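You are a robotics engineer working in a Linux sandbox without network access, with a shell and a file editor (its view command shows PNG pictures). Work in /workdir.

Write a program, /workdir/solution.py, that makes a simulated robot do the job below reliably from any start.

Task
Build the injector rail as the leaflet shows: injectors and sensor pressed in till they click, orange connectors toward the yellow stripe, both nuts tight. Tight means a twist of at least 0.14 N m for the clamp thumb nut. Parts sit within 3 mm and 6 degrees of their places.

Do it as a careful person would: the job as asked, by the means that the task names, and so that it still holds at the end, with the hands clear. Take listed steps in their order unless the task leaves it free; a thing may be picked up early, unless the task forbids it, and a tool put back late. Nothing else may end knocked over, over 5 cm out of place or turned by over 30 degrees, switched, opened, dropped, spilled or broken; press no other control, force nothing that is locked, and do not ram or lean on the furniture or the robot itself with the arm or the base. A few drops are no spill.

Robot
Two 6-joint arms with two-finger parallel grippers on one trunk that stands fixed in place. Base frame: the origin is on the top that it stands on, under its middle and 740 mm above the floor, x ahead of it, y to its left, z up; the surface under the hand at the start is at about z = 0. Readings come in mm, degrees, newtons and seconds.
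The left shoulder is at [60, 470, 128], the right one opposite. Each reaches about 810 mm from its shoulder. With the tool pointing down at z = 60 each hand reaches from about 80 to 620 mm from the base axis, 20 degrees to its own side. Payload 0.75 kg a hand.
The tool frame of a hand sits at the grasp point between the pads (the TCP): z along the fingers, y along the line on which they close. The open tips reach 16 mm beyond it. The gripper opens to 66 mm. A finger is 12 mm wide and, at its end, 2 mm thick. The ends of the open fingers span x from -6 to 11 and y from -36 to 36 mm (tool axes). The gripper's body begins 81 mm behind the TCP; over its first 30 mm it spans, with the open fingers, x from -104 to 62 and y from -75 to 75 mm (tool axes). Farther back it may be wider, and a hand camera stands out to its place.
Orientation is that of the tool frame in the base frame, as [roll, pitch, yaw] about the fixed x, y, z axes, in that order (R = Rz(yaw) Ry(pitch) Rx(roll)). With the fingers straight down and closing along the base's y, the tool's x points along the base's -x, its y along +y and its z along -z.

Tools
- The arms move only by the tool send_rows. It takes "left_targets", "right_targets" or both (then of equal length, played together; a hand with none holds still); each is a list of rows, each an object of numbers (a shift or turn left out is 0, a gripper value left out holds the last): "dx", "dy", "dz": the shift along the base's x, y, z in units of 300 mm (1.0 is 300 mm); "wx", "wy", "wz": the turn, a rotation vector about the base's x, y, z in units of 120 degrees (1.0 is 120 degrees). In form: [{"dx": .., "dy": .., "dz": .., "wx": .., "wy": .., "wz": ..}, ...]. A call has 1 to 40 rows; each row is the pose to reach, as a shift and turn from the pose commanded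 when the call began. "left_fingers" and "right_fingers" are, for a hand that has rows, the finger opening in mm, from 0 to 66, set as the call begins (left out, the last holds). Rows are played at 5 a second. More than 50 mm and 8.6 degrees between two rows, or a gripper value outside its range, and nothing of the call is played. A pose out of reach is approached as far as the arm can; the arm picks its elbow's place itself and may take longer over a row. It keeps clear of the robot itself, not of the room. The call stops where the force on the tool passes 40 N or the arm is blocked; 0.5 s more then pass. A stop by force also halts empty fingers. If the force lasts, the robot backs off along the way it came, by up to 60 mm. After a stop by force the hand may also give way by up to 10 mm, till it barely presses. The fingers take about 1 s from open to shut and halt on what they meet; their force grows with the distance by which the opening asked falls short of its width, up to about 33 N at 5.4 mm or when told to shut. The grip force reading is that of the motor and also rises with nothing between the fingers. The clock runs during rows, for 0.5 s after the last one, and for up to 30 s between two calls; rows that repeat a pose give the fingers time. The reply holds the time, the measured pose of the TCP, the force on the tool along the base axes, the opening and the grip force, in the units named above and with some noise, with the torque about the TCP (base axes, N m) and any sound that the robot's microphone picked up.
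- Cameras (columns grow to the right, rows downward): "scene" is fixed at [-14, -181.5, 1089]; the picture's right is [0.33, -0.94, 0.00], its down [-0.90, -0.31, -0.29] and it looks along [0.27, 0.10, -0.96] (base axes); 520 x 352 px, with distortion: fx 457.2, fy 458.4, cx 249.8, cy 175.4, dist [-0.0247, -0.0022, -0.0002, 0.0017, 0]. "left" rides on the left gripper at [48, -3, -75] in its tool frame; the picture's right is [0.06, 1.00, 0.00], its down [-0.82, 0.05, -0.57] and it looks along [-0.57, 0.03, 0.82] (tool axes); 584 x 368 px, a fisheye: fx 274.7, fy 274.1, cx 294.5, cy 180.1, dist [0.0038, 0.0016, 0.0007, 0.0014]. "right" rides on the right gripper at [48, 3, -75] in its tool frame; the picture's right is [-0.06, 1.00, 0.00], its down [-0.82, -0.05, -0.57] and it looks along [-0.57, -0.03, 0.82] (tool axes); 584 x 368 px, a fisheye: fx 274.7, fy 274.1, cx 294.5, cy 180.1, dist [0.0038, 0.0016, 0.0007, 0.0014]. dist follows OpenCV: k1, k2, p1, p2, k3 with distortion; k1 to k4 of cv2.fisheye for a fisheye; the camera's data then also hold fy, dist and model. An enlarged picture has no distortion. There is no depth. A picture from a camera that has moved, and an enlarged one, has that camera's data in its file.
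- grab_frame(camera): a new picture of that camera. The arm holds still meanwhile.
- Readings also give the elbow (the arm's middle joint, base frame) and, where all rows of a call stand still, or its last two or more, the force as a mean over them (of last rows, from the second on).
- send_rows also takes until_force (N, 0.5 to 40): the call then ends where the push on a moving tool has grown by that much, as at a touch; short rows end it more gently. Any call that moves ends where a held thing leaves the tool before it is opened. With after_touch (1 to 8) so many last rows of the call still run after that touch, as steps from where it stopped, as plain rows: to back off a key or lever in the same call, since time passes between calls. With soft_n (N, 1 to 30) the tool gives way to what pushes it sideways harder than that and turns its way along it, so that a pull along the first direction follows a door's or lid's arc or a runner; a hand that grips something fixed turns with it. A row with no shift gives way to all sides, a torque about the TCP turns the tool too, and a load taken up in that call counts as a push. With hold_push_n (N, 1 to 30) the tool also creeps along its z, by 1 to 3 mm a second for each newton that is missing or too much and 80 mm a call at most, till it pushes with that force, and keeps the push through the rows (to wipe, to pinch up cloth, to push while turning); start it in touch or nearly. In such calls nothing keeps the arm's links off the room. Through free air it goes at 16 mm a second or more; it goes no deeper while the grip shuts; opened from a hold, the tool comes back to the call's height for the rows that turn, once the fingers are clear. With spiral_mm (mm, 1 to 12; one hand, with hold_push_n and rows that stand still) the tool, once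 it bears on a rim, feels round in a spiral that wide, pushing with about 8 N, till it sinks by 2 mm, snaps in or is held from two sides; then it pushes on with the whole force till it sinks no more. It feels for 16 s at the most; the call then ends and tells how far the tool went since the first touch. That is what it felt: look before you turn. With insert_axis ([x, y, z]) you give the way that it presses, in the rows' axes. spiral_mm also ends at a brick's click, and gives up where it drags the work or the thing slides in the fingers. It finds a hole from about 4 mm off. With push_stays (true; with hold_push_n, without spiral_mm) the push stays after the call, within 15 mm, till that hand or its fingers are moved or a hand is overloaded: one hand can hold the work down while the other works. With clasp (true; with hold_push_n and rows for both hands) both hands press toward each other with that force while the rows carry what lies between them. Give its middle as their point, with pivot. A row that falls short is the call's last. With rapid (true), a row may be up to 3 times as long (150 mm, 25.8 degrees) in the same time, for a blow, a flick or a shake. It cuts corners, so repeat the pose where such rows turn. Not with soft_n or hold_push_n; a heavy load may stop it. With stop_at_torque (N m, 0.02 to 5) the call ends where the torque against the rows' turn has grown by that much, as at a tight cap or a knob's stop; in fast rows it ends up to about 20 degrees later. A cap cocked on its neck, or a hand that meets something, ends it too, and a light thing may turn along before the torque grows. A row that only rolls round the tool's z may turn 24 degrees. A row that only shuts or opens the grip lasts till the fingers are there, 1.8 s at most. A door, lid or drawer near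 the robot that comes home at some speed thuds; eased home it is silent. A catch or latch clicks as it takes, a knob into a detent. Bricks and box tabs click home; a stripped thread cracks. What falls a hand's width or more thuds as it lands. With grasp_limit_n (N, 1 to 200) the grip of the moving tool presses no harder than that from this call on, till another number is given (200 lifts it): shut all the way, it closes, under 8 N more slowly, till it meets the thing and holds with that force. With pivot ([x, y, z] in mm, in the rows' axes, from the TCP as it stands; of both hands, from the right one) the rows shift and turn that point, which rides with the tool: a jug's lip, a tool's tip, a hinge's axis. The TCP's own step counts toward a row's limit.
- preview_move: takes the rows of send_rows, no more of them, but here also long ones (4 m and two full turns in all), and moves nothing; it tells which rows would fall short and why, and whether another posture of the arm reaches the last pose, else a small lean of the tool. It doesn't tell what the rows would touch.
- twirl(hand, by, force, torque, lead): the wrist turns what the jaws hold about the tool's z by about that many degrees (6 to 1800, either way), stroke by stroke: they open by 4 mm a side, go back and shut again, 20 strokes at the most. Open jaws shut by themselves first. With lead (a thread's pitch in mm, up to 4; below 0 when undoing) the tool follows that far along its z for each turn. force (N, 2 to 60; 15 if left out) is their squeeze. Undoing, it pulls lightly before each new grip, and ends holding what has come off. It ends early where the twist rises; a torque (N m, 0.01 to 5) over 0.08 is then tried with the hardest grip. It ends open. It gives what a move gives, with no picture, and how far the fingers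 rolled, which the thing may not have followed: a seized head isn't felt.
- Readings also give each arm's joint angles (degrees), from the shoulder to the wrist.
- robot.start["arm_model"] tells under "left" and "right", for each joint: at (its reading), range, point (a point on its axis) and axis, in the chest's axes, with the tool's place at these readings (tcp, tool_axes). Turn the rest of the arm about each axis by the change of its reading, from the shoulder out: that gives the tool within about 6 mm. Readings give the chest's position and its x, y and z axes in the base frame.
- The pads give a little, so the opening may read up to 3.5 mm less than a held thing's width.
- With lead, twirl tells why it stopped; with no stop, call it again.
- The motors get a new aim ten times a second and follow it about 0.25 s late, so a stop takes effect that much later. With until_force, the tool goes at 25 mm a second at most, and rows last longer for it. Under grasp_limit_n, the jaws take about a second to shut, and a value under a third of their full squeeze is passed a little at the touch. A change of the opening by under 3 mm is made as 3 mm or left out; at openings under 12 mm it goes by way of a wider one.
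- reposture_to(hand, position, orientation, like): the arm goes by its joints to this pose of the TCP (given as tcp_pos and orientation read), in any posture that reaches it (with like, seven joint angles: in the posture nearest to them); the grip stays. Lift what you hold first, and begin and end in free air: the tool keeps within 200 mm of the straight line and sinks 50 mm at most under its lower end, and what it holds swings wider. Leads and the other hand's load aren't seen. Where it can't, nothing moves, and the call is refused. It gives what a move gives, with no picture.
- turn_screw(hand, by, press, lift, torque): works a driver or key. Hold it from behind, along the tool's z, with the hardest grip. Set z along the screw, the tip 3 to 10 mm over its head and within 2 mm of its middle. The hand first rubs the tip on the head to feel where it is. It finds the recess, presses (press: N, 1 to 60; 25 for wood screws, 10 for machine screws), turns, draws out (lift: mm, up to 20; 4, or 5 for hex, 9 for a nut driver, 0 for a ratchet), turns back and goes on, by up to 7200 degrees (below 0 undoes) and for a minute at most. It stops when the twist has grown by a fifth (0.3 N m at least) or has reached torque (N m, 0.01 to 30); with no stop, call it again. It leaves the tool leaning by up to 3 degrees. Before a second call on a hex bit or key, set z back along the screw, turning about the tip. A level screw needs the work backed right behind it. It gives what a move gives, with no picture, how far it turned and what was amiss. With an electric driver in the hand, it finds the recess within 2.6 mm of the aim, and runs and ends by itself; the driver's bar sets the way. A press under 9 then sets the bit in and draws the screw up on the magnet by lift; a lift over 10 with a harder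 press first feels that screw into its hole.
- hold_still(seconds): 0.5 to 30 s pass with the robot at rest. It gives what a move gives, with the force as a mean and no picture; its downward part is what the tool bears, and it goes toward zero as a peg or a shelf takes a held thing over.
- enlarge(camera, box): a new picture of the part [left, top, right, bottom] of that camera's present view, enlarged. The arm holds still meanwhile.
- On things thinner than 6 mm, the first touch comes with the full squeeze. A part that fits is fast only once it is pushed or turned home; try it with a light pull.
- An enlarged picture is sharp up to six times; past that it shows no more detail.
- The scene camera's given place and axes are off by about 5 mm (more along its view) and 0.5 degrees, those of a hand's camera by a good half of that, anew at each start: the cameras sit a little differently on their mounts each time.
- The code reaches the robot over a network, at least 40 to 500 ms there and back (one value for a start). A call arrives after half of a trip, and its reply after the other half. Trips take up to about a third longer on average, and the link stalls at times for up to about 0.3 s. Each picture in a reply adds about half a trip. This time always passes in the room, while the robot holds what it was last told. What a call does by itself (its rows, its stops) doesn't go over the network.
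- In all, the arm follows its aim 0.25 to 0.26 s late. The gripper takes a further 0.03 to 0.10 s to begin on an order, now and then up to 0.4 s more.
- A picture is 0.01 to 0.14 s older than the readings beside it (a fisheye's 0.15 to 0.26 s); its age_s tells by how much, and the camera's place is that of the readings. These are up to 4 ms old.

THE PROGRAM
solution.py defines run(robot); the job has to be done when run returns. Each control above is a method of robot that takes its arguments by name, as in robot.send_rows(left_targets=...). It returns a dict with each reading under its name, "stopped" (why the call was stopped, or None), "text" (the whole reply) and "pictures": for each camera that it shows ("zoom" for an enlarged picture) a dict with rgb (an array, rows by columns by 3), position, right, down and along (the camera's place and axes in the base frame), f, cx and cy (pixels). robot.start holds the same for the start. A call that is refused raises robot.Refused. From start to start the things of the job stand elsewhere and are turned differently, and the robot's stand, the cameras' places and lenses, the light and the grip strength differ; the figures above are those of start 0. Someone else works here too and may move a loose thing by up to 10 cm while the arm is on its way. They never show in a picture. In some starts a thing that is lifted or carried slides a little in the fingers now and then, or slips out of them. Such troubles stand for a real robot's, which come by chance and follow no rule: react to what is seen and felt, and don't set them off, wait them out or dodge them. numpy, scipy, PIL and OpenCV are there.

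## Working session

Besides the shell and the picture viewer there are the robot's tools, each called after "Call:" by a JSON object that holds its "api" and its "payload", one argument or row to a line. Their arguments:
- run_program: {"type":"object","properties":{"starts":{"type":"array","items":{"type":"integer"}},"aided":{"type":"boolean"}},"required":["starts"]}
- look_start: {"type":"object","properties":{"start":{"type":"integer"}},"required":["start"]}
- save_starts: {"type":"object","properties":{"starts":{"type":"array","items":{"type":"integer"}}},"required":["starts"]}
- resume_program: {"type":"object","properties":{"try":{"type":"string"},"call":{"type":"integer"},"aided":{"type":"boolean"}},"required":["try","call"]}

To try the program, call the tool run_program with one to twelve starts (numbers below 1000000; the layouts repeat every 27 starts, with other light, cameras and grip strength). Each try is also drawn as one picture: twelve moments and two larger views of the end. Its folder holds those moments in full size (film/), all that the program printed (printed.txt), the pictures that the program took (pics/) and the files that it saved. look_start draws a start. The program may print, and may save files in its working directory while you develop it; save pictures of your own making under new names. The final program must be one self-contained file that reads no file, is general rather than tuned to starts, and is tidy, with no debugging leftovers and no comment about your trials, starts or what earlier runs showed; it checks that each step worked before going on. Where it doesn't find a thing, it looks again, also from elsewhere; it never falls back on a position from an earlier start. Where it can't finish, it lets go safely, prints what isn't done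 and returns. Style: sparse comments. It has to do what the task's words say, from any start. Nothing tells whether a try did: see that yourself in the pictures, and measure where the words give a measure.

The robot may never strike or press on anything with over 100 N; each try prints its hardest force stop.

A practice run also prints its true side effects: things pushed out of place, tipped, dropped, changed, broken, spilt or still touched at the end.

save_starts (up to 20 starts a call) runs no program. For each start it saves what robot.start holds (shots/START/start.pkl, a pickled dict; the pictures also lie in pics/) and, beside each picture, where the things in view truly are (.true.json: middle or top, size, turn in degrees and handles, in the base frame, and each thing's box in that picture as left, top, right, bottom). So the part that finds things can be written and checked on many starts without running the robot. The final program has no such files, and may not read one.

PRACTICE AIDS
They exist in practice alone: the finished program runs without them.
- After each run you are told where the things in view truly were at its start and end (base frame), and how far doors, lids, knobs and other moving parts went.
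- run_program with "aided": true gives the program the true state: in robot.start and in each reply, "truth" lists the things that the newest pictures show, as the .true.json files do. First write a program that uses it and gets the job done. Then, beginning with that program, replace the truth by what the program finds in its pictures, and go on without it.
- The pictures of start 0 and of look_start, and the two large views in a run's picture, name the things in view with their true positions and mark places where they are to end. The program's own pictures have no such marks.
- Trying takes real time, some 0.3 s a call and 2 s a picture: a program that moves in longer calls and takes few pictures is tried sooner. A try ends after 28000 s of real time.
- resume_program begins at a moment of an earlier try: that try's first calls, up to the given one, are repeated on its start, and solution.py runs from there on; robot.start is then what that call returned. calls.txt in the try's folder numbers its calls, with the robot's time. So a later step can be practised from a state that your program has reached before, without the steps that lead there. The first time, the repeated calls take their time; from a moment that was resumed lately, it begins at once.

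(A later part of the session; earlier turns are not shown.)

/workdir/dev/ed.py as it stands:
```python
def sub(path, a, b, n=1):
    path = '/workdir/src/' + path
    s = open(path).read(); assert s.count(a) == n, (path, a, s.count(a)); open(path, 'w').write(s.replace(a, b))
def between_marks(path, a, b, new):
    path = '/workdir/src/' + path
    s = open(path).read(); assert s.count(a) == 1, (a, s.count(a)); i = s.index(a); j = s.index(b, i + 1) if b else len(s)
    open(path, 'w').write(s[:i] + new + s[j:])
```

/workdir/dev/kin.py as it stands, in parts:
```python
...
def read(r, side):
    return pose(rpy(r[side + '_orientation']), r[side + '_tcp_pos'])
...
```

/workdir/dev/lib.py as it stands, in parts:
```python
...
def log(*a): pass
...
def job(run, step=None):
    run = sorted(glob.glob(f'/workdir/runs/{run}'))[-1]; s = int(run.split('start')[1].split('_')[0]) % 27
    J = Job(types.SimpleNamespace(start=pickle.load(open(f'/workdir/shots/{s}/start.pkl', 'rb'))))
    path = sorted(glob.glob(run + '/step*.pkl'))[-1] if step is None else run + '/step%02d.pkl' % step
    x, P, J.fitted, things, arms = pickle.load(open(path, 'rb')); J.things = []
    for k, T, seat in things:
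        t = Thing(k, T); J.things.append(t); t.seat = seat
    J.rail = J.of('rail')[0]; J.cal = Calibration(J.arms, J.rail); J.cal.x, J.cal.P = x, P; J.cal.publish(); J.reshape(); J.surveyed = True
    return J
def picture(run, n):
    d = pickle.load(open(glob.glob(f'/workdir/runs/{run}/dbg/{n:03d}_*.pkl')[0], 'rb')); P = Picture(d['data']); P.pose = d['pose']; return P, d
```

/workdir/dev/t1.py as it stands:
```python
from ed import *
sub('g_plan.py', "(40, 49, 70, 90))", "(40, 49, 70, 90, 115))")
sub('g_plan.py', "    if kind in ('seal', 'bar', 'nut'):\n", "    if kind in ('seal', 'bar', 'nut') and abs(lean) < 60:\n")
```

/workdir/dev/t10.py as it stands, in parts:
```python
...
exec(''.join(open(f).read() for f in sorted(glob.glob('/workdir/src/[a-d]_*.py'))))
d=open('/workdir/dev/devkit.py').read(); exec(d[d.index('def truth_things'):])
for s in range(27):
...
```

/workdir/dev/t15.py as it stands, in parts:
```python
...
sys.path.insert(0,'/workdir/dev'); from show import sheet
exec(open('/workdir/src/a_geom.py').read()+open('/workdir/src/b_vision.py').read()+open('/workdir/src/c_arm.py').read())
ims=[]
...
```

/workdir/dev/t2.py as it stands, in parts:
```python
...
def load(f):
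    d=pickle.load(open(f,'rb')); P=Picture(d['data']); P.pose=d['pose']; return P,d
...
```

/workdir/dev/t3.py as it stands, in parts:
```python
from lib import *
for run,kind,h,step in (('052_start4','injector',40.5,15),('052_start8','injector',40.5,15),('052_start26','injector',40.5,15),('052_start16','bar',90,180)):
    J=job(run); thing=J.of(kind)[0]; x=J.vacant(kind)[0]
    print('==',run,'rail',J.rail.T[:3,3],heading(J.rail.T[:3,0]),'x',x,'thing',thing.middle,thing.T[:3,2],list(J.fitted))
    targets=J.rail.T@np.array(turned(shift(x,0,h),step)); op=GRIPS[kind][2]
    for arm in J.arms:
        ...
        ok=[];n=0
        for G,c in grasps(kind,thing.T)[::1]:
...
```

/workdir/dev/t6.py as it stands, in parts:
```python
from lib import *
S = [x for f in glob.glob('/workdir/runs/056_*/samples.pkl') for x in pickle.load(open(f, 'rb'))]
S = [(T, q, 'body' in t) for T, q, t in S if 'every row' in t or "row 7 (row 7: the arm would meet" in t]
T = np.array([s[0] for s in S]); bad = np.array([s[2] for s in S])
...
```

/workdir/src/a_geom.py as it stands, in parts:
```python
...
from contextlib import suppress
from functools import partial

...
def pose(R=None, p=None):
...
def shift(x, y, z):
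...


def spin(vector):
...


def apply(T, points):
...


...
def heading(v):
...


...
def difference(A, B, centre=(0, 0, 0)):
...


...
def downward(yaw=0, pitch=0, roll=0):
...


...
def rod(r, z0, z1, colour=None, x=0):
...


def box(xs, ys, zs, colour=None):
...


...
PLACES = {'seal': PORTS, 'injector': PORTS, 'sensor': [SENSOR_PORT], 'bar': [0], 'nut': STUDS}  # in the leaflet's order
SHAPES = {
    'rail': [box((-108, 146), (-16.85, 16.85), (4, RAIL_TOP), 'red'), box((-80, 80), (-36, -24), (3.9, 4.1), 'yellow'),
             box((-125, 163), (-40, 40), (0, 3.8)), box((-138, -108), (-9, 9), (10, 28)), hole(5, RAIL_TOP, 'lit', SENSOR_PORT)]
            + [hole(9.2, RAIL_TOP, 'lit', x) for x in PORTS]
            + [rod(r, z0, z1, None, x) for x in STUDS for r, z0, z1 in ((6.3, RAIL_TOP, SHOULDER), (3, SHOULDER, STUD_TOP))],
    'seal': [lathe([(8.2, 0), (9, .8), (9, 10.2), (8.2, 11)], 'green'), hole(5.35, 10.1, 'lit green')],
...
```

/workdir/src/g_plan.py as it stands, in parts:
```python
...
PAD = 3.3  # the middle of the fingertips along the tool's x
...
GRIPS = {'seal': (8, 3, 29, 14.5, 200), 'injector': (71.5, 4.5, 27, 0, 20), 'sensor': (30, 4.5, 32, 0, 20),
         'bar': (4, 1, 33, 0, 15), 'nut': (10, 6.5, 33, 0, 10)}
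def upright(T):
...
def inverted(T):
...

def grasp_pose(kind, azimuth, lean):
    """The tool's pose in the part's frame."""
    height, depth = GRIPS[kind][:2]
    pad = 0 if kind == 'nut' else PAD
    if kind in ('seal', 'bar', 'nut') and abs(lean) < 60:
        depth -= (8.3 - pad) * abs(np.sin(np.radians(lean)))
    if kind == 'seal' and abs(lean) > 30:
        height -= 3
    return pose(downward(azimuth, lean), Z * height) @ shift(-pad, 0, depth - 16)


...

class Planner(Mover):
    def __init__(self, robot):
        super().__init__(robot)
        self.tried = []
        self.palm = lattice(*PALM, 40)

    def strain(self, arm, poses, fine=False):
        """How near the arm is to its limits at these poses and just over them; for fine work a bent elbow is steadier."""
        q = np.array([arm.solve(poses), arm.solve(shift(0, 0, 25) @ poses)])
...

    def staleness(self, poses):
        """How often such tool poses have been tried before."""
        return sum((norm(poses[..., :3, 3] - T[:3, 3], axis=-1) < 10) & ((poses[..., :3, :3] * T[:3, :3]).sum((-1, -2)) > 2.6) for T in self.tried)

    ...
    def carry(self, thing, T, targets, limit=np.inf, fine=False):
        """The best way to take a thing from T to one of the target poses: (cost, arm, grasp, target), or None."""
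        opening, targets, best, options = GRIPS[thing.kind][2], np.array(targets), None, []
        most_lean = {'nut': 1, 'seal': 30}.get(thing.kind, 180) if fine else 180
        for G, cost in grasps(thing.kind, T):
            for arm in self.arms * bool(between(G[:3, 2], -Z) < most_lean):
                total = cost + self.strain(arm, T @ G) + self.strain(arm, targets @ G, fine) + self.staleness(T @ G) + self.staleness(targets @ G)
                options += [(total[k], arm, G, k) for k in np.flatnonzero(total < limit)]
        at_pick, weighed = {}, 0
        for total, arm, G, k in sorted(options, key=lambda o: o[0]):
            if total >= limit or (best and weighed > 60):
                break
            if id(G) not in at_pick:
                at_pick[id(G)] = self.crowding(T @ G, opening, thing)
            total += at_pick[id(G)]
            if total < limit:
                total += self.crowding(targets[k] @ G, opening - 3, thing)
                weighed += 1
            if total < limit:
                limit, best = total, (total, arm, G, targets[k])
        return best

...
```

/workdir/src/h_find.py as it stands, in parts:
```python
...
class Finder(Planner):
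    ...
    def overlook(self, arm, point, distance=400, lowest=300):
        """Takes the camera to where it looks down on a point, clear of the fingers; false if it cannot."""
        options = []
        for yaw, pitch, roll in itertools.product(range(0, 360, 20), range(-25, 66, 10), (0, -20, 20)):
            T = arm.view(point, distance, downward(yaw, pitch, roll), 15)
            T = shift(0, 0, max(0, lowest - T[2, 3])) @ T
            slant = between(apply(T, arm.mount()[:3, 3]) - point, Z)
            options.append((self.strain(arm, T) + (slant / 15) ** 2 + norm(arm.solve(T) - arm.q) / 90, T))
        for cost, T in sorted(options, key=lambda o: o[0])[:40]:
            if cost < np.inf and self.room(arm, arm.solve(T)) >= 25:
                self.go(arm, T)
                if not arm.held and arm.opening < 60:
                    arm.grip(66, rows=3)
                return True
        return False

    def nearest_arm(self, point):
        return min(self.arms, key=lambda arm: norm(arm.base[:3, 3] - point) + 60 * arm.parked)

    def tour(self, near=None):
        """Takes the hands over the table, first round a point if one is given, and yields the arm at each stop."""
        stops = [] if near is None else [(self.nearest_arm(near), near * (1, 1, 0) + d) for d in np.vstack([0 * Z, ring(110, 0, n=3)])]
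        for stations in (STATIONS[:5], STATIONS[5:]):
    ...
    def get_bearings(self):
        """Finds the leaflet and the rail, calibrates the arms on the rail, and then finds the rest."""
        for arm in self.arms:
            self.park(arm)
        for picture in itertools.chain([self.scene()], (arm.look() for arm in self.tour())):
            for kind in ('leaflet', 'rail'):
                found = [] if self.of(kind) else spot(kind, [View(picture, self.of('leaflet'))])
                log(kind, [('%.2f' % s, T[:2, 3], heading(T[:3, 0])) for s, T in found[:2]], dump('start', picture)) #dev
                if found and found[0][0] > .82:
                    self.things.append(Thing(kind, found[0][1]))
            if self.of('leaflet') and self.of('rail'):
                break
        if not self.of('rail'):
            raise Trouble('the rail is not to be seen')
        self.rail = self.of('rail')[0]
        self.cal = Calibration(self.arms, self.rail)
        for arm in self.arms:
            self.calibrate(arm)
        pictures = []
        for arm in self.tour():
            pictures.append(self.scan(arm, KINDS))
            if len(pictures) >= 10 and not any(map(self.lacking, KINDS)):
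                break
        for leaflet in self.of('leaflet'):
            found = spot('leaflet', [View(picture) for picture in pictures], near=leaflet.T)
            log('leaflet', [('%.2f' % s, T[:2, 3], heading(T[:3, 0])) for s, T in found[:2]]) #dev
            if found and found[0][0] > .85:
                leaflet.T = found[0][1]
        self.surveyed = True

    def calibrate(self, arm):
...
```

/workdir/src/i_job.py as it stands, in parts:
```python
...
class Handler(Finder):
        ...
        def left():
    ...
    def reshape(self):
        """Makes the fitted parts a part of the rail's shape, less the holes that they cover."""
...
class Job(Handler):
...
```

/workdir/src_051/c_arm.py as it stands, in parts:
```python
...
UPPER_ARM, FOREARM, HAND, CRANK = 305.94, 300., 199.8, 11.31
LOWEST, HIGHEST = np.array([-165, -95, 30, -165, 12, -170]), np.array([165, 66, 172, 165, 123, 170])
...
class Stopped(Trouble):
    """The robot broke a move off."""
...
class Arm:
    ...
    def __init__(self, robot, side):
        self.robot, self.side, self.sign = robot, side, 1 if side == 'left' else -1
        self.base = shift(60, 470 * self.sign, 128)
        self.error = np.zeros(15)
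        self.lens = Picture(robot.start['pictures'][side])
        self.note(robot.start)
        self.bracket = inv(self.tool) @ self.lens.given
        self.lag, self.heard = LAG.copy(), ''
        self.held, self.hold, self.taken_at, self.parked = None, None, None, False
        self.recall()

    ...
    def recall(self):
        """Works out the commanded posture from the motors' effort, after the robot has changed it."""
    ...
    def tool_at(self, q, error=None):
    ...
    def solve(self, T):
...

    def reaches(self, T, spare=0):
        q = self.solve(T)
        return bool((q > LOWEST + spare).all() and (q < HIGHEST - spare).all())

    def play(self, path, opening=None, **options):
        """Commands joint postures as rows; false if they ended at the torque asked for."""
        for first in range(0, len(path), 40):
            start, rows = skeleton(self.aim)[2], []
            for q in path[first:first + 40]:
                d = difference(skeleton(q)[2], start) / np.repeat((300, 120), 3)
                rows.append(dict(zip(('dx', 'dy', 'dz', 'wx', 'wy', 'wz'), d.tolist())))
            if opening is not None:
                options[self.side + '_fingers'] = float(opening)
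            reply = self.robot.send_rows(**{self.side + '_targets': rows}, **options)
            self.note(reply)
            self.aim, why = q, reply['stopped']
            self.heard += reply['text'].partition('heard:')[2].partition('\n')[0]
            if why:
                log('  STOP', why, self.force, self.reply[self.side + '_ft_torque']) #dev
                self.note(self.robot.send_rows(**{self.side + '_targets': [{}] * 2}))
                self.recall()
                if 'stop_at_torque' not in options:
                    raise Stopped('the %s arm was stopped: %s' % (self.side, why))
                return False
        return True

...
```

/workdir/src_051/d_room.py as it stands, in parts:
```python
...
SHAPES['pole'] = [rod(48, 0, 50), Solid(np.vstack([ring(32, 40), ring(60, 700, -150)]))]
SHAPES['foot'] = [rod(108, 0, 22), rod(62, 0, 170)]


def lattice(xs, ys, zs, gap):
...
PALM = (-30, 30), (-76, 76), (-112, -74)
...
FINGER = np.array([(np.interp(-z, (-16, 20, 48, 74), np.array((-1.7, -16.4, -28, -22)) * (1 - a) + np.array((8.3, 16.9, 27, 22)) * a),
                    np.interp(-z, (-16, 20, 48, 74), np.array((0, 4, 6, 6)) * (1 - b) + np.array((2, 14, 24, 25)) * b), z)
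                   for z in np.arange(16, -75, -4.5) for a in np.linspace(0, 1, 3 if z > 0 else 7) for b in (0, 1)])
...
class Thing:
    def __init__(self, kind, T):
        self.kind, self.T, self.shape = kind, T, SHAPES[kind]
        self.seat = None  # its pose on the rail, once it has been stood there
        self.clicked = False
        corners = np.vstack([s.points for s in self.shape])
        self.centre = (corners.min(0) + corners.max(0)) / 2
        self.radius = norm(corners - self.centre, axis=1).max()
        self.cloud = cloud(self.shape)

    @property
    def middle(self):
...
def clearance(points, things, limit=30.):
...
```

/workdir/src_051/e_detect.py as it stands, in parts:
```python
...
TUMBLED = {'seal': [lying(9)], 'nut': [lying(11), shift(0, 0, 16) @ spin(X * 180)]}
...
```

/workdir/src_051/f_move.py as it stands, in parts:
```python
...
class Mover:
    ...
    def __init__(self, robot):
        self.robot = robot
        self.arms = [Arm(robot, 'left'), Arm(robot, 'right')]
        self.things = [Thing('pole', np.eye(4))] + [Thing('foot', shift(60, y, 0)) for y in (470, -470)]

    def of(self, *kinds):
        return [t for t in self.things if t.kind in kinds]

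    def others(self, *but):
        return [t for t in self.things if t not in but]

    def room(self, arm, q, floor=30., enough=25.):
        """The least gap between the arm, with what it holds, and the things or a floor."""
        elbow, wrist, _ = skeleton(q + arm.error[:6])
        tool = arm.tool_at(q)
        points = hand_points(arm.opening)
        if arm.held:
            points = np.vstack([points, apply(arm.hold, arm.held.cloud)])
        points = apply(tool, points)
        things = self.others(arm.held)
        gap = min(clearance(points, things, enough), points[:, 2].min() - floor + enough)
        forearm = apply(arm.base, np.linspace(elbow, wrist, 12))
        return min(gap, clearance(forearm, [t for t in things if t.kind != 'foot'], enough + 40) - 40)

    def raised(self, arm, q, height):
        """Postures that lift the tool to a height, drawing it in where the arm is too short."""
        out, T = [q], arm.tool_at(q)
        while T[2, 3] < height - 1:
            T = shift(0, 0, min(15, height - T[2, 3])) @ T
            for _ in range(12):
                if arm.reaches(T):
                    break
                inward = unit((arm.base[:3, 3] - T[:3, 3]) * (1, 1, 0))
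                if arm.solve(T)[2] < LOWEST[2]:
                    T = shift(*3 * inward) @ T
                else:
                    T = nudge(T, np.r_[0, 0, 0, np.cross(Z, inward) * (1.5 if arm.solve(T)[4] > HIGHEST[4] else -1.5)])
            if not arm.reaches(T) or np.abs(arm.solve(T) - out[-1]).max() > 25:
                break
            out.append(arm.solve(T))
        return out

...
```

```bash
cd /workdir; cp -r src src_052; cd dev; python3 - <<'E'
from ed import *
# walls and elbow
sub('c_arm.py', """        self.base = shift(60, 470 * self.sign, 128)
""", """        self.base, self.wall = shift(60, 470 * self.sign, 128), np.inf
""")
between_marks('c_arm.py', "    def reaches(self, T, spare=0):", "    def play(", '''    def elbow_room(self, q):
        """The gap between the elbow and the wall on the left."""
        return self.wall - 25 - self.base[1, 3] - UPPER_ARM * np.sin(np.radians(q[..., 1] + CRANK)) * np.sin(np.radians(q[..., 0]))

    def reaches(self, T, spare=0):
        q = self.solve(T)
        return bool((q > LOWEST + spare).all() and (q < HIGHEST - spare).all() and self.elbow_room(q) > 22 + 5 * spare)

''')
sub('c_arm.py', """                return False
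        return True
""", """                return False
            if 'out of reach' in reply['text']:
                log('  SHORT', difference(self.tool, self.tool_at(q)), self.q) #dev
                self.recall()
                if norm(difference(self.tool, self.tool_at(q))[:3]) > 15:
                    raise Stopped('the %s arm fell short' % self.side)
        return True
""")
sub('d_room.py', """SHAPES['foot'] = [rod(108, 0, 22), rod(62, 0, 170)]
""", """SHAPES['foot'] = [rod(108, 0, 22), rod(62, 0, 170)]
SHAPES['wall'] = [box((0, 100), (-1000, 1000), (0, 900))]
""")
sub('d_room.py', """        self.cloud = cloud(self.shape)

""", """
    @cached_property
    def cloud(self):
        return cloud(self.shape)

""")
sub('a_geom.py', "from functools import partial", "from functools import cached_property, partial")
sub('f_move.py', """        self.things = [Thing('pole', np.eye(4))] + [Thing('foot', shift(60, y, 0)) for y in (470, -470)]
""", """        self.things = [Thing('pole', np.eye(4))] + [Thing('foot', shift(60, y, 0)) for y in (470, -470)]
        self.things += [Thing('wall', shift(780, 0, 0)), Thing('wall', spin(Z * 90))]
        self.place_wall()

    def place_wall(self):
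        \"\"\"The bench stands in a corner; the wall on the left is taken to be just past the arm's foot, or past the outermost thing.\"\"\"
        y = self.arms[0].wall = max([590] + [thing.middle[1] + 190 for thing in self.of(*PLACES)])
        self.of('wall')[1].T[1, 3] = y
""")
sub('f_move.py', """        gap = min(clearance(points, things, enough), points[:, 2].min() - floor + enough)
""", """        gap = min(clearance(points, things, enough), points[:, 2].min() - floor + enough, arm.elbow_room(q))
""")
sub('f_move.py', """                    T = shift(*3 * inward) @ T
                else:""", """                    T = shift(*3 * inward) @ T
                elif arm.elbow_room(arm.solve(T)) <= 22:
                    T = shift(*-3 * inward) @ T
                else:""")
sub('f_move.py', '"""Postures that lift the tool to a height, drawing it in where the arm is too short."""', '"""Postures that lift the tool to a height, giving way where the arm is too short or too near the wall."""')
sub('h_find.py', """        self.surveyed = True
""", """        self.place_wall()
        self.surveyed = True
""")
between_marks('g_plan.py', "        self.palm = lattice", "    def staleness", '''        blade = FINGER[::5] + 16 * Y
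        self.hull = np.vstack([lattice(*PALM, 40), lattice((30, 63), (-10, 10), (-95, -66), 40), lattice((-105, -40), (-23, 23), (-140, -80), 70),
                               blade, blade * (1, -1, 1)])

    def strain(self, arm, poses, fine=False):
        """How near the arm is to its limits, its foot and the wall, at these poses and just over them; for fine work a bent elbow is steadier."""
        q = np.array([arm.solve(poses), arm.solve(shift(0, 0, 25) @ poses)])
        hand = self.hull @ poses[..., :3, :3].swapaxes(-1, -2) + poses[..., None, :3, 3] - arm.base[:3, 3] * (1, 1, 0)
        foot = np.hypot((np.hypot(hand[..., 0], hand[..., 1]) - 104).clip(0), (hand[..., 2] - 72).clip(0)).min(-1) - 5
        spare = np.concatenate([np.minimum(q - LOWEST, HIGHEST - q).min(0), np.stack([foot, arm.elbow_room(q).min(0) - 22], -1)], -1)
        cost = (1 - spare / (10, 10, 14, 20, 12, 10, 16, 30)).clip(0) @ (2, 2, 2, 2, 2, 3, 5, 2) + (35 - q[0, ..., 4]).clip(0) / 8
        return np.where(spare.min(-1) < 0, np.inf, cost + fine * (68 - q[0, ..., 2]).clip(0) / 4)

''')
E
cat > t5.py <<'E'
from lib import *
S = [x for f in glob.glob('/workdir/runs/056_*/samples.pkl') for x in pickle.load(open(f, 'rb'))]
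S = [(T, q, 'body' in t) for T, q, t in S if 'every row' in t or "row 7 (row 7: the arm would meet" in t]
T = np.array([s[0] for s in S]); bad = np.array([s[2] for s in S])
J = Job(types.SimpleNamespace(start=pickle.load(open(f'/workdir/shots/0/start.pkl', 'rb')))); arm = J.arms[1]
hand = J.hull @ T[..., :3, :3].swapaxes(-1, -2) + T[..., None, :3, 3] - arm.base[:3, 3] * (1, 1, 0)
foot = np.hypot((np.hypot(hand[..., 0], hand[..., 1]) - 104).clip(0), (hand[..., 2] - 72).clip(0)).min(-1)
print(len(J.hull))
for a in range(0, 30, 2): m = (foot >= a) & (foot < a + 2); print(a, m.sum(), bad[m].mean().round(2))
E
python3 t5.py
python3 - <<'E'
import re
s=open('/workdir/dev/lib.py').read()
s=s.replace("J.things = []\n    for k, T, seat in things:\n        t = Thing","J.things = J.of('wall')\n    for k, T, seat in things:\n        if k == 'wall': continue\n        t = Thing").replace("J.reshape(); J.surveyed = True","J.reshape(); J.surveyed = True; J.place_wall()")
open('/workdir/dev/lib.py','w').write(s)
s=open('/workdir/dev/devkit.py').read()
s=s.replace("J.reshape(); J.surveyed = True","J.reshape(); J.surveyed = True\n    if not J.of('wall'): J.things += [Thing('wall', shift(780, 0, 0)), Thing('wall', spin(Z * 90))]; J.place_wall()\n    J.arms[0].wall = J.of('wall')[1].T[1, 3]")
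open('/workdir/dev/devkit.py','w').write(s)
E
python3 t3.py
```

```text
152
0 198 0.97
2 42 0.88
4 38 0.47
6 52 0.65
8 35 0.49
10 36 0.39
12 50 0.06
14 53 0.13
16 58 0.07
18 52 0.0
20 34 0.03
22 51 0.0
24 59 0.0
26 52 0.0
28 51 0.0
== 052_start4 rail [252.75  41.93   0.03] 18.10439723154843 x 60 thing [268.2  489.49   9.8 ] [ 0.88 -0.48 -0.  ] [('seal', -60), ('injector', -60), ('seal', -20), ('injector', -20), ('seal', 20), ('seal', 60), ('injector', 20)]
left pick reach 43 free 0 of 50
   place reach 715 free 600 [[0.0, 45.0, -170.4], [0.0, 45.0, -155.4], [0.0, 45.0, -140.4]]
right pick reach 0 free 0 of 50
   place reach 480 free 390 [[0.0, 45.0, -5.4], [0.0, 45.0, 9.6], [0.0, 45.0, 84.6]]
  spots [(170, 225), (120, 175), (220, 175), (445, 400), (295, 175), (420, 200), (170, 125), (445, 325), (120, -100), (345, -25)]
== 052_start8 rail [222.96  -5.07   0.02] 94.07567244033156 x 60 thing [209.48 447.78   9.72] [-0.37  0.93 -0.  ] [('seal', -60), ('injector', -60), ('seal', -20), ('injector', -20), ('seal', 20), ('seal', 60), ('injector', 20)]
left pick reach 17 free 3 of 50
   place reach 755 free 635 [[0.0, 45.0, -124.5], [0.0, 45.0, -109.5], [0.0, 45.0, -94.5]]
right pick reach 0 free 0 of 50
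   place reach 595 free 440 [[0.0, 45.0, -79.5], [0.0, 45.0, -64.5], [0.0, 45.0, 10.5]]
  spots [(445, 400), (445, 325), (445, 250), (345, 150), (170, 225), (395, 200), (120, 0), (120, 75), (120, 150), (395, 100)]
== 052_start26 rail [370.43 -95.69  -0.  ] -94.86709450899212 x 60 thing [174.83 340.84  10.66] [ 0.2   0.98 -0.05] [('seal', -60), ('injector', -60), ('seal', -20), ('injector', -20), ('seal', 20), ('seal', 60), ('injector', 20)]
left pick reach 17 free 4 of 50
   place reach 260 free 190 [[1.7, 70.0, 56.3], [2.1, 60.0, 56.3], [2.7, 52.0, 41.3]]
right pick reach 0 free 0 of 50
   place reach 765 free 630 [[0.0, 45.0, -168.7], [0.0, 45.0, -153.7], [0.0, 45.0, -138.7]]
  spots [(170, 0), (245, 0), (120, 50), (120, -50), (195, 75), (195, -75)]
== 052_start16 rail [282.12 -52.94   0.  ] -88.99905771705879 x 0 thing [ 160.34 -352.45    4.03] [-0.  0.  1.] [('seal', -60), ('injector', -60), ('seal', -20), ('injector', -20), ('seal', 20), ('injector', 20), ('seal', 60), ('injector', 60), ('sensor', 128)]
left pick reach 0 free 0 of 10
   place reach 8 free 8 [[1.6, 24.0, -0.0], [1.6, 24.0, -0.0], [1.6, 24.0, -0.0]]
right pick reach 5 free 5 of 10
   place reach 20 free 20 [[0.0, 0.0, 0.0], [0.0, 0.0, 0.0], [0.0, 0.0, 0.0]]
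  spots [(120, -200), (120, -125), (495, -375), (145, -50), (120, 100)]
```

```bash
cd /workdir/dev; python3 - <<'E'
from ed import *
sub('g_plan.py', ".min(-1) - 5\n", ".min(-1) - 8\n")
sub('g_plan.py', "(10, 10, 14, 20, 12, 10, 16, 30)", "(10, 10, 14, 20, 12, 10, 14, 30)")
between_marks('g_plan.py', "def grasp_pose(", "class Planner", '''def grasp_pose(kind, azimuth, lean, height=None):
    """The tool's pose in the part's frame."""
    usual, depth = GRIPS[kind][:2]
    pad = 0 if kind == 'nut' else PAD
    if kind in ('seal', 'bar', 'nut') and abs(lean) < 60:
        depth -= (8.3 - pad) * abs(np.sin(np.radians(lean)))
    if kind == 'seal' and abs(lean) > 30:
        usual -= 3
    return pose(downward(azimuth, lean), Z * (height or usual)) @ shift(-pad, 0, depth - 16)


def grasps(kind, T, final):
    """Grasps of a part that rests at T, each with how awkward it is; a final one lets it go to its place."""
    if kind == 'bar':
        return [(shift(x, 0, 0) @ grasp_pose(kind, azimuth, lean) @ spin(X * roll), abs(lean) / 15 + abs(x) / 4 + abs(roll)) for azimuth in (0, 180)
                for lean in (0, -12, 12, -24, 24, -40, 40) for x in (0, -40, 40) for roll in (0,) if not (final and (x or roll))]
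    if kind == 'nut' and inverted(T):
        over = shift(0, 0, 18) @ spin(X * 180)
        return [(over @ G, cost) for G, cost in grasps(kind, T @ over, False)] * (not final)
    up = heading(T[2, :2])
    if upright(T):
        level = [azimuth for azimuth in up + np.arange(0, 360, 15) if abs(T[2, :3] @ downward(azimuth)[:, 1]) < .1]
        leans = {'nut': [0], 'seal': (0, -12, 12, -24, 24)}.get(kind) if final else None
        return [(grasp_pose(kind, azimuth, lean), abs(lean) / 8 + (lean / 10) ** 2 * final * (kind == 'seal'))
                for azimuth in level for lean in leans or (0, -12, 12, -24, 24, 40, -49)]
    if kind in TUMBLED:
        ways = [(0, lean, None) for lean in (40, 49, 70, 90, 115) * (not final)]
    else:
        heights = [None] + [13] * (kind == 'injector' and not final)
        ways = list(itertools.product((0, -15, 15, -30, 30), (45, 52, 60, 70, 90) + (110, 130) * (not final), heights))
    return [(grasp_pose(kind, up + side + roll, lean * sign, height), abs(roll) / 12 + abs(lean - 45) / 20 + ((sign < 0) + bool(height)) * 3 * (kind == 'injector'))
            for side, sign in ((0, 1), (180, -1)) for roll, lean, height in ways]


def pivot(G):
    """The point of a part that lies between the pads, for the tool's pose G in its frame."""
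    return apply(G, (PAD, 0, 12))


''')
between_marks('g_plan.py', "        most_lean = ", "                total = cost", '''        for G, cost in grasps(thing.kind, T, fine):
            for arm in self.arms:
''')
E
grep -n "height\|GRIPS" ../src/h_find.py ../src/i_job.py | head -30
```

```text
../src/h_find.py:213:        if kind in GRIPS:
../src/h_find.py:271:        T, grasp = arm.tool @ arm.hold, Z * GRIPS[thing.kind][0]
../src/i_job.py:22:        height, _, width, shut, force = GRIPS[thing.kind]
../src/i_job.py:52:        arm.hold = nudge(arm.hold, np.r_[0, -apply(arm.hold, Z * height)[1], 0, angles(swing(arm.hold[:3, 2], arm.hold[:3, 2] * (1, 0, 1)))], Z * height)
../src/i_job.py:62:        arm.grip(GRIPS[thing.kind][2] - 3, rows=3)
../src/i_job.py:88:    def fetch(self, kind, height, step=15):
../src/i_job.py:92:            x = max(self.vacant(kind), key=lambda x: clearance(apply(self.rail.T, [(x, 0, height)]), strays, 20))
../src/i_job.py:93:            thing, (cost, arm, G, target), relay = self.choose(kind, self.rail.T @ np.array(turned(shift(x, 0, height), step)))
../src/i_job.py:136:        """Dips the held thing to a height on the rail, or till it bears on something; gives what is left to go."""
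../src/i_job.py:226:    def overhand(self, thing, poses, height, opening):
../src/i_job.py:230:            G = pose(downward(azimuth), Z * (height + 16))
../src/i_job.py:253:                    arm.grip(*GRIPS[thing.kind][3:], 6)
../src/i_job.py:313:        height, width = (65, 22) if keyed else (40, 24)
../src/i_job.py:317:        arm, G = self.overhand(thing, [thing.T] + [self.rail.T @ seat] * keyed, height, width)
../src/i_job.py:321:        top = apply(stood, Z * height)
../src/i_job.py:322:        T = rail @ shift(*top - Z * height) @ spin(Z * heading(stood[:3, 0])) @ G
```

```bash
cd /workdir/dev; python3 seals.py 052 | cut -c1-170
```

```text
t1 68 dirl 0 z ['0.41'] g 0.67 13.4 3.0 .85/.93(1.1 -1.7) .97/.97(-0.0 0.1) low -0.3/-2.7 | off 0.7 dz -1.4 tilt 1 T 0)
t1 90 dirr 0 z ['-0.23'] g 0.59 14.1 4.0 .84/.95(0.5 -0.1) .89/.94(-0.5 0.7) low 1.7/2.3 0.6/3.2 | off 1.0 dz -1.4 tilt 2 T 0)
t1 113 dirr 11 z ['0.07'] g 1.19 13.9 3.6 .65/.70(0.3 0.9) .92/.97(-0.7 1.3) low -0.3/-0.8 | off 0.5 dz 0.8 tilt 8 T 0)
t1 135 dirl 24 z ['-0.56'] g 0.8 15.0 1.7 .99/.99(-2.8 0.8) low | uble('the seal is not in the fingers')
t1 150 dirl 24 z ['-0.62'] g 0.34 13.6 3.0 .84/.85(0.9 0.4) .98/.99(-0.3 0.7) low 0.9/-1.2 | off 0.6 dz -1.8 tilt 1 T 0)
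10 82 dirr 0 z ['0.68'] g 0.46 14.0 2.9 .85/.95(1.0 -1.1) .95/.00(-0.5 0.6) low 0.7/0.7 | off 0.4 dz -1.2 tilt 1 T 0)
10 106 dirr 0 z ['0.64'] g 0.65 13.8 3.9 .77/.88(0.6 -0.1) .84/.85(-0.6 0.6) low 0.6/0.3 | off 0.4 dz -1.0 tilt 1 T 0)
10 128 dirr 11 z ['0.84'] g -0.54 13.1 3.2 .79/.77(0.1 -2.0) .96/.95(0.2 -0.4) low 2.4/5.9 2.3/11. | off 0.3 dz -0.8 tilt 1 T 0)
10 151 rell 0 z ['3.67'] g 0.1 13.6 3.2 .84/.94(0.3 -0.5) low | laid
10 161 dirr 0 z ['0.51'] g 0.8 13.8 3.6 .83/.91(0.1 -0.3) .92/.92(-0.4 0.8) low -0.2/-1.7 | off 0.7 dz -1.1 tilt 0 T 0)
11 63 dirr 0 z ['0.04'] g 0.21 13.9 3.9 .84/.96(0.5 -1.2) .92/.99(-0.6 0.8) low 1.1/0.3 0.4/3.3 | off 0.4 dz -1.4 tilt 1 T 0)
11 86 dirl 0 z ['0.83'] g 0.41 13.9 3.6 .80/.88(1.2 -1.9) .94/.94(-0.0 0.0) low 0.2/-0.2 | off 0.7 dz -0.7 tilt 1 T 0)
11 108 dirr 11 z ['-0.02'] g 0.16 14.6 4.8 .63/.65(-0.3 0.5) .83/.91(-0.7 1.3) low 1.8/-2.1 1.2/4. | off 0.7 dz -1.4 tilt 1 T 0)
11 131 dirl 24 z ['3.25'] g low | mmanded pose is now the measured one')
11 141 dirl 24 z ['-0.17'] g -0.18 14.6 2.1 .81/.81(0.5 -0.9) .99/.99(0.1 -0.0) low 3.2/1.6 -0.3/2.9 | off 0.6 dz -0.7 tilt 5 T 0)
12 55 dirr 0 z ['0.49'] g 0.25 14.0 3.7 .81/.91(0.5 -1.1) .97/.00(-0.5 0.6) low 0.8/-3.1 | off 0.3 dz -1.1 tilt 1 T 0)
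12 77 dirr 0 z ['0.39'] g 0.16 13.8 3.8 .84/.85(1.0 -1.6) .00/.99(-0.1 0.1) low 1.2/-1.4 1.2/7.8 | off 0.3 dz -0.7 tilt 1 T 0)
12 100 dirr 0 z ['0.17'] g 0.56 14.0 4.6 .81/.91(-0.4 -0.1) .86/.91(-0.6 0.7) low 3.2/-0.3 0.4/3.5 | off 1.1 dz -0.8 tilt 1 T 0)
12 123 rell 0 z ['-1.86'] g 0.53 13.8 3.9 .71/.96(-0.2 2.0) low | laid
12 139 dirr 0 z ['0.3'] g 0.03 13.8 5.3 .80/.92(0.3 -0.2) .81/.88(-0.6 0.8) low 2.3/3.7 0.8/5.4 | off 0.8 dz 0.8 tilt 16 T 15)
12 162 dirr 11 z ['0.06'] g -0.03 13.8 3.7 .89/.99(-0.0 0.3) .98/.98(0.0 -0.1) low 0.7/-2.1 | off 1.0 dz -1.2 tilt 2 T 0)
12 401 dirr 0 z ['0.04'] g 0.77 14.9 0.0 low | uble('the seal is not in the fingers')
12 467 dirr 11 z ['0.02'] g 0.66 13.5 1.0 low | uble('the seal is not in the fingers')
12 580 dirr 11 z ['-4.01'] g 0.74 14.6 0.1 low | uble('the seal is not in the fingers')
12 620 relr 0 z ['1.99'] g 0.63 15.4 0.1 low | uble('the seal is not in the fingers')
12 665 dirr 24 z ['-1.5'] g 0.31 13.5 3.6 .40/.80(-6.2 9.1) .71/.74(-0.1 0.7) low -0.2/0.7 | off 0.8 dz -0.7 tilt 0 T 0)
13 59 dirr 0 z ['0.67'] g -0.18 14.0 4.9 .81/.89(0.2 -1.0) .93/.98(-0.6 0.6) low 2.3/1.4 2.5/4.2 | off 0.4 dz -0.1 tilt 1 T 0)
13 82 dirr 0 z ['-0.08'] g 0.25 14.0 3.4 .81/.80(0.5 -0.7) .99/.98(-0.0 0.1) low 0.6/0.8 | off 0.4 dz -0.9 tilt 1 T 0)
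13 104 dirl 24 z ['4.22'] g 0.09 13.8 3.0 low | uble('the seal is not in the fingers')
13 118 dirl 24 z ['3.15'] g 0.5 15.5 0.7 low | uble('the seal is not in the fingers')
13 132 dirl 24 z ['3.1'] g 1.09 14.8 0.0 low | uble('the seal is not in the fingers')
13 146 dirl 24 z ['3.26'] g 0.63 13.0 1.9 low | uble('the seal is not in the fingers')
13 160 dirl 24 z ['4.'] g -0.01 13.5 3.9 low | uble('the seal is not in the fingers')
13 174 dirl 24 z ['3.87'] g 0.45 13.8 3.7 low | uble('the seal is not in the fingers')
13 188 dirl 24 z ['3.56'] g 0.54 13.8 4.0 low | uble('the seal is not in the fingers')
13 202 dirl 24 z ['3.12'] g 0.67 13.5 4.2 .71/.74(3.1 -1.6) .94/.95(0.3 -1.1) low 1.8/-1. 1.1/3.6 | off 0.6 dz 0.6 tilt 15 T 14)
13 231 dirr 11 z ['-0.81'] g -0.53 13.8 3.6 .99/.99(1.1 -1.4) .95/.98(0.2 -0.1) low 1.2/-0.2 1.2/9.2 | off 0.4 dz -1.6 tilt 0 T 0)
13 258 dirl 24 z ['4.21'] g low | mmanded pose is now the measured one')
13 268 dirl 24 z ['-0.28'] g 1.13 14.5 1.0 low | uble('the seal is not in the fingers')
13 279 dirl 24 z ['3.46'] g -0.17 13.8 3.8 low | uble('the seal is not in the fingers')
13 292 rell 0 z ['4.'] g 0.18 13.5 3.6 .75/.83(-1.2 -0.6) low | laid
13 302 dirr 0 z ['0.73'] g 0.48 13.5 3.9 .84/.93(1.2 -1.4) .95/.99(-0.4 0.5) low 0.7/-1.8 | off 0.9 dz -1.2 tilt 1 T 0)
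16 79 dirl 0 z ['0.08'] g -0.27 13.9 3.5 .85/.93(0.6 -0.3) .98/.98(-0.2 0.4) low 1.2/3.2 1.2/11.7 | off 0.5 dz -0.9 tilt 1 T 0)
16 104 dirr 0 z ['0.46'] g 0.74 13.9 3.6 .84/.95(0.7 -1.8) .94/.00(-0.5 0.5) low 1.3/1.6 1.2/5.3 | off 0.4 dz -0.7 tilt 1 T 0)
16 127 dirl 24 z ['0.55'] g 0.86 13.6 3.4 .93/.91(1.4 -1.7) .98/.98(0.1 -0.0) low 0.8/0.4 | off 0.6 dz -0.9 tilt 5 T 0)
16 151 rell 24 z ['0.18'] g 0.08 13.6 3.8 .89/.89(-0.1 -0.1) low | laid
16 159 dirr 0 z ['0.29'] g 0.86 14.2 3.8 .86/.98(-0.4 -1.2) .94/.99(-0.7 0.9) low -0.0/-1.4 | off 0.2 dz -0.9 tilt 1 T 0)
t2 72 dirr 0 z ['0.18'] g 0.46 14.3 4.4 .80/.89(0.1 -0.5) .80/.91(-0.6 0.8) low -0.1/-2.3 | off 1.0 dz -1.5 tilt 1 T 0)
t2 94 dirr 0 z ['-0.01'] g 0.45 14.1 4.4 .69/.89(0.4 -0.1) .76/.86(-0.7 0.9) low 0.1/-1.5 | off 0.8 dz -1.4 tilt 1 T 0)
t2 116 dirr 11 z ['-0.48'] g 0.57 13.7 3.7 .79/.81(0.2 -1.2) .96/.98(0.0 -0.3) low 0.4/-0.2 | off 0.3 dz -1.4 tilt 3 T 0)
t2 138 rell 0 z ['-0.36'] g 0.03 13.7 3.5 .85/.95(0.9 -1.0) low | laid
t2 146 dirr 0 z ['-0.02'] g 0.79 13.4 3.8 .83/.90(0.5 -1.4) .99/.98(0.1 -0.1) low 0.3/-1.7 | off 1.3 dz -1.6 tilt 1 T 0)
26 65 dirr 11 z ['-0.73'] g -0.15 14.2 4.8 .80/.84(-0.3 1.1) .88/.90(-0.6 1.0) low -0.1/-2.7 | off 0.6 dz -0.1 tilt 8 T 0)
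26 87 dirr 11 z ['-0.86'] g 0.09 14.0 3.8 .79/.79(-0.4 0.7) .98/.98(-0.2 0.5) low 1.6/-1.3 -0.3/3.9 | off 0.8 dz -0.7 tilt 2 T 0)
26 110 rell 0 z ['-0.5'] g -0.2 13.8 5.3 .85/.98(0.7 0.0) low | laid
26 118 dirr 0 z ['-0.62'] g 1.03 14.0 4.0 .85/.94(0.2 -1.0) .85/.00(-0.5 0.6) low -0.5/-0.6 | off 1.1 dz -0.7 tilt 1 T 0)
26 140 rell 0 z ['0.06'] g -0.12 15.0 2.2 .86/.86(-1.4 -0.0) low | laid
26 148 dirr 0 z ['-0.83'] g 0.26 13.8 3.6 .85/.96(0.3 0.1) .98/.00(-0.4 0.4) low 0.6/2.4 | off 0.7 dz -0.6 tilt 1 T 0)
t3 63 dirl 0 z ['-0.3'] g -0.26 14.9 2.1 .67/.83(-0.4 0.1) .84/.87(-0.6 0.8) low 0.9/-1.9 | off 0.2 dz -1.2 tilt 1 T 0)
t3 85 dirl 0 z ['-0.46'] g -0.4 14.5 3.3 .71/.87(0.5 0.2) .81/.78(-0.5 0.6) low 0.3/-0.7 | off 0.6 dz -0.8 tilt 1 T 0)
t3 107 dirl 0 z ['-0.19'] g low | mmanded pose is now the measured one')
t3 115 dirl 0 z ['0.03'] g 0.04 13.9 4.1 .76/.90(0.4 -0.1) .84/.87(0.1 -0.2) low 0.2/-0.7 | off 0.4 dz -1.1 tilt 0 T 0)
t3 137 dirl 11 z ['-0.43'] g 0.2 13.9 3.6 .80/.83(-1.0 0.9) .00/.00(-0.6 1.1) low 3.8/-1.5 1.1/2.7 1.1/5.2 | off 1.4 dz 3.1 tilt 25 T 25)
t3 168 relr 24 z ['0.6'] g 0.79 13.9 4.1 .90/.88(-0.0 0.6) low | laid
t3 180 dirl 0 z ['0.03'] g -0.28 13.9 2.8 .85/.95(1.4 -1.2) .90/.97(-0.5 0.8) low 1.7/-2.3 0.9/5.7 | off 1.0 dz -0.9 tilt 1 T 0)
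t4 65 dirl 0 z ['0.03'] g -0.06 13.7 2.9 .85/.95(0.3 -1.2) .90/.00(-0.5 0.7) low -0.5/-1. | off 0.5 dz -1.3 tilt 0 T 0)
t4 87 dirl 0 z ['-0.04'] g 0.58 14.0 3.9 .86/.98(0.6 -0.3) .95/.95(-0.2 0.4) low -0.1/-0.6 | off 0.2 dz -1.2 tilt 1 T 0)
t4 109 dirl 0 z ['-0.19'] g -0.34 14.0 4.0 .81/.95(-0.0 0.3) .90/.98(-0.6 0.6) low 3.4/0.3 0.8/3.5 | off 0.7 dz 0.9 tilt 17 T 17)
t4 132 dirl 0 z ['-0.18'] g 0.24 14.0 4.0 .79/.95(-0.2 0.4) .92/.99(-0.7 0.8) low -0.3/-2.4 | off 0.6 dz -1.1 tilt 1 T 0)
t4 154 dirl 11 z ['-0.39'] g 0.11 13.7 4.1 .94/.95(-0.8 -0.7) .98/.99(0.4 -0.5) low 1.1/-1.5 0.3/1.7 | off 1.4 dz 1.3 tilt 11 T 0)
t8 69 dirr 0 z ['-0.57'] g 0.08 13.9 3.9 .79/.94(0.3 -0.2) .86/.00(-0.4 0.5) low 0.5/-0.7 | off 0.8 dz -1.9 tilt 1 T 0)
t8 91 dirl 0 z ['0.28'] g 0.04 13.7 3.9 .84/.90(1.0 -1.6) .00/.00(-0.1 0.0) low 1.8/-0.5 0.5/10.9 | off 0.4 dz -1.0 tilt 2 T 0)
t8 118 dirl 0 z ['-0.53'] g 0.76 14.1 4.6 .76/.93(0.4 0.3) .85/.89(-0.5 0.7) low 1.6/-2.4 -1.2/2.2 | off 0.9 dz -0.8 tilt 1 T 0)
t8 145 dirl 0 z ['0.32'] g 0.38 14.1 3.9 .85/.95(0.2 -0.3) .82/.94(-0.6 0.8) low 2.4/-0.5 -0.8/1.4 | off 0.2 dz -1.7 tilt 1 T 0)
t9 78 dirr 0 z ['0.18'] g 0.77 13.8 5.5 .74/.88(-0.1 -0.2) .62/.82(-0.4 0.5) low -0.0/-0.2 | off 0.5 dz -1.4 tilt 0 T 0)
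t9 102 dirr 0 z ['0.33'] g 0.49 13.5 3.5 .84/.94(1.0 -1.4) .95/.99(-0.5 0.8) low 0.9/-2.6 | off 0.4 dz -0.6 tilt 2 T 0)
t9 124 dirr 0 z ['-0.15'] g 0.19 14.1 4.5 .76/.84(0.2 0.3) .81/.82(0.0 -0.0) low 1.2/-2.6 -0.1/2. | off 0.4 dz -1.0 tilt 1 T 0)
t9 149 dirr 0 z ['0.12'] g 0.24 14.1 4.0 .81/.94(0.0 -0.3) .91/.96(-0.6 0.6) low 1.0/-0.1 | off 0.6 dz -1.1 tilt 1 T 0)
```

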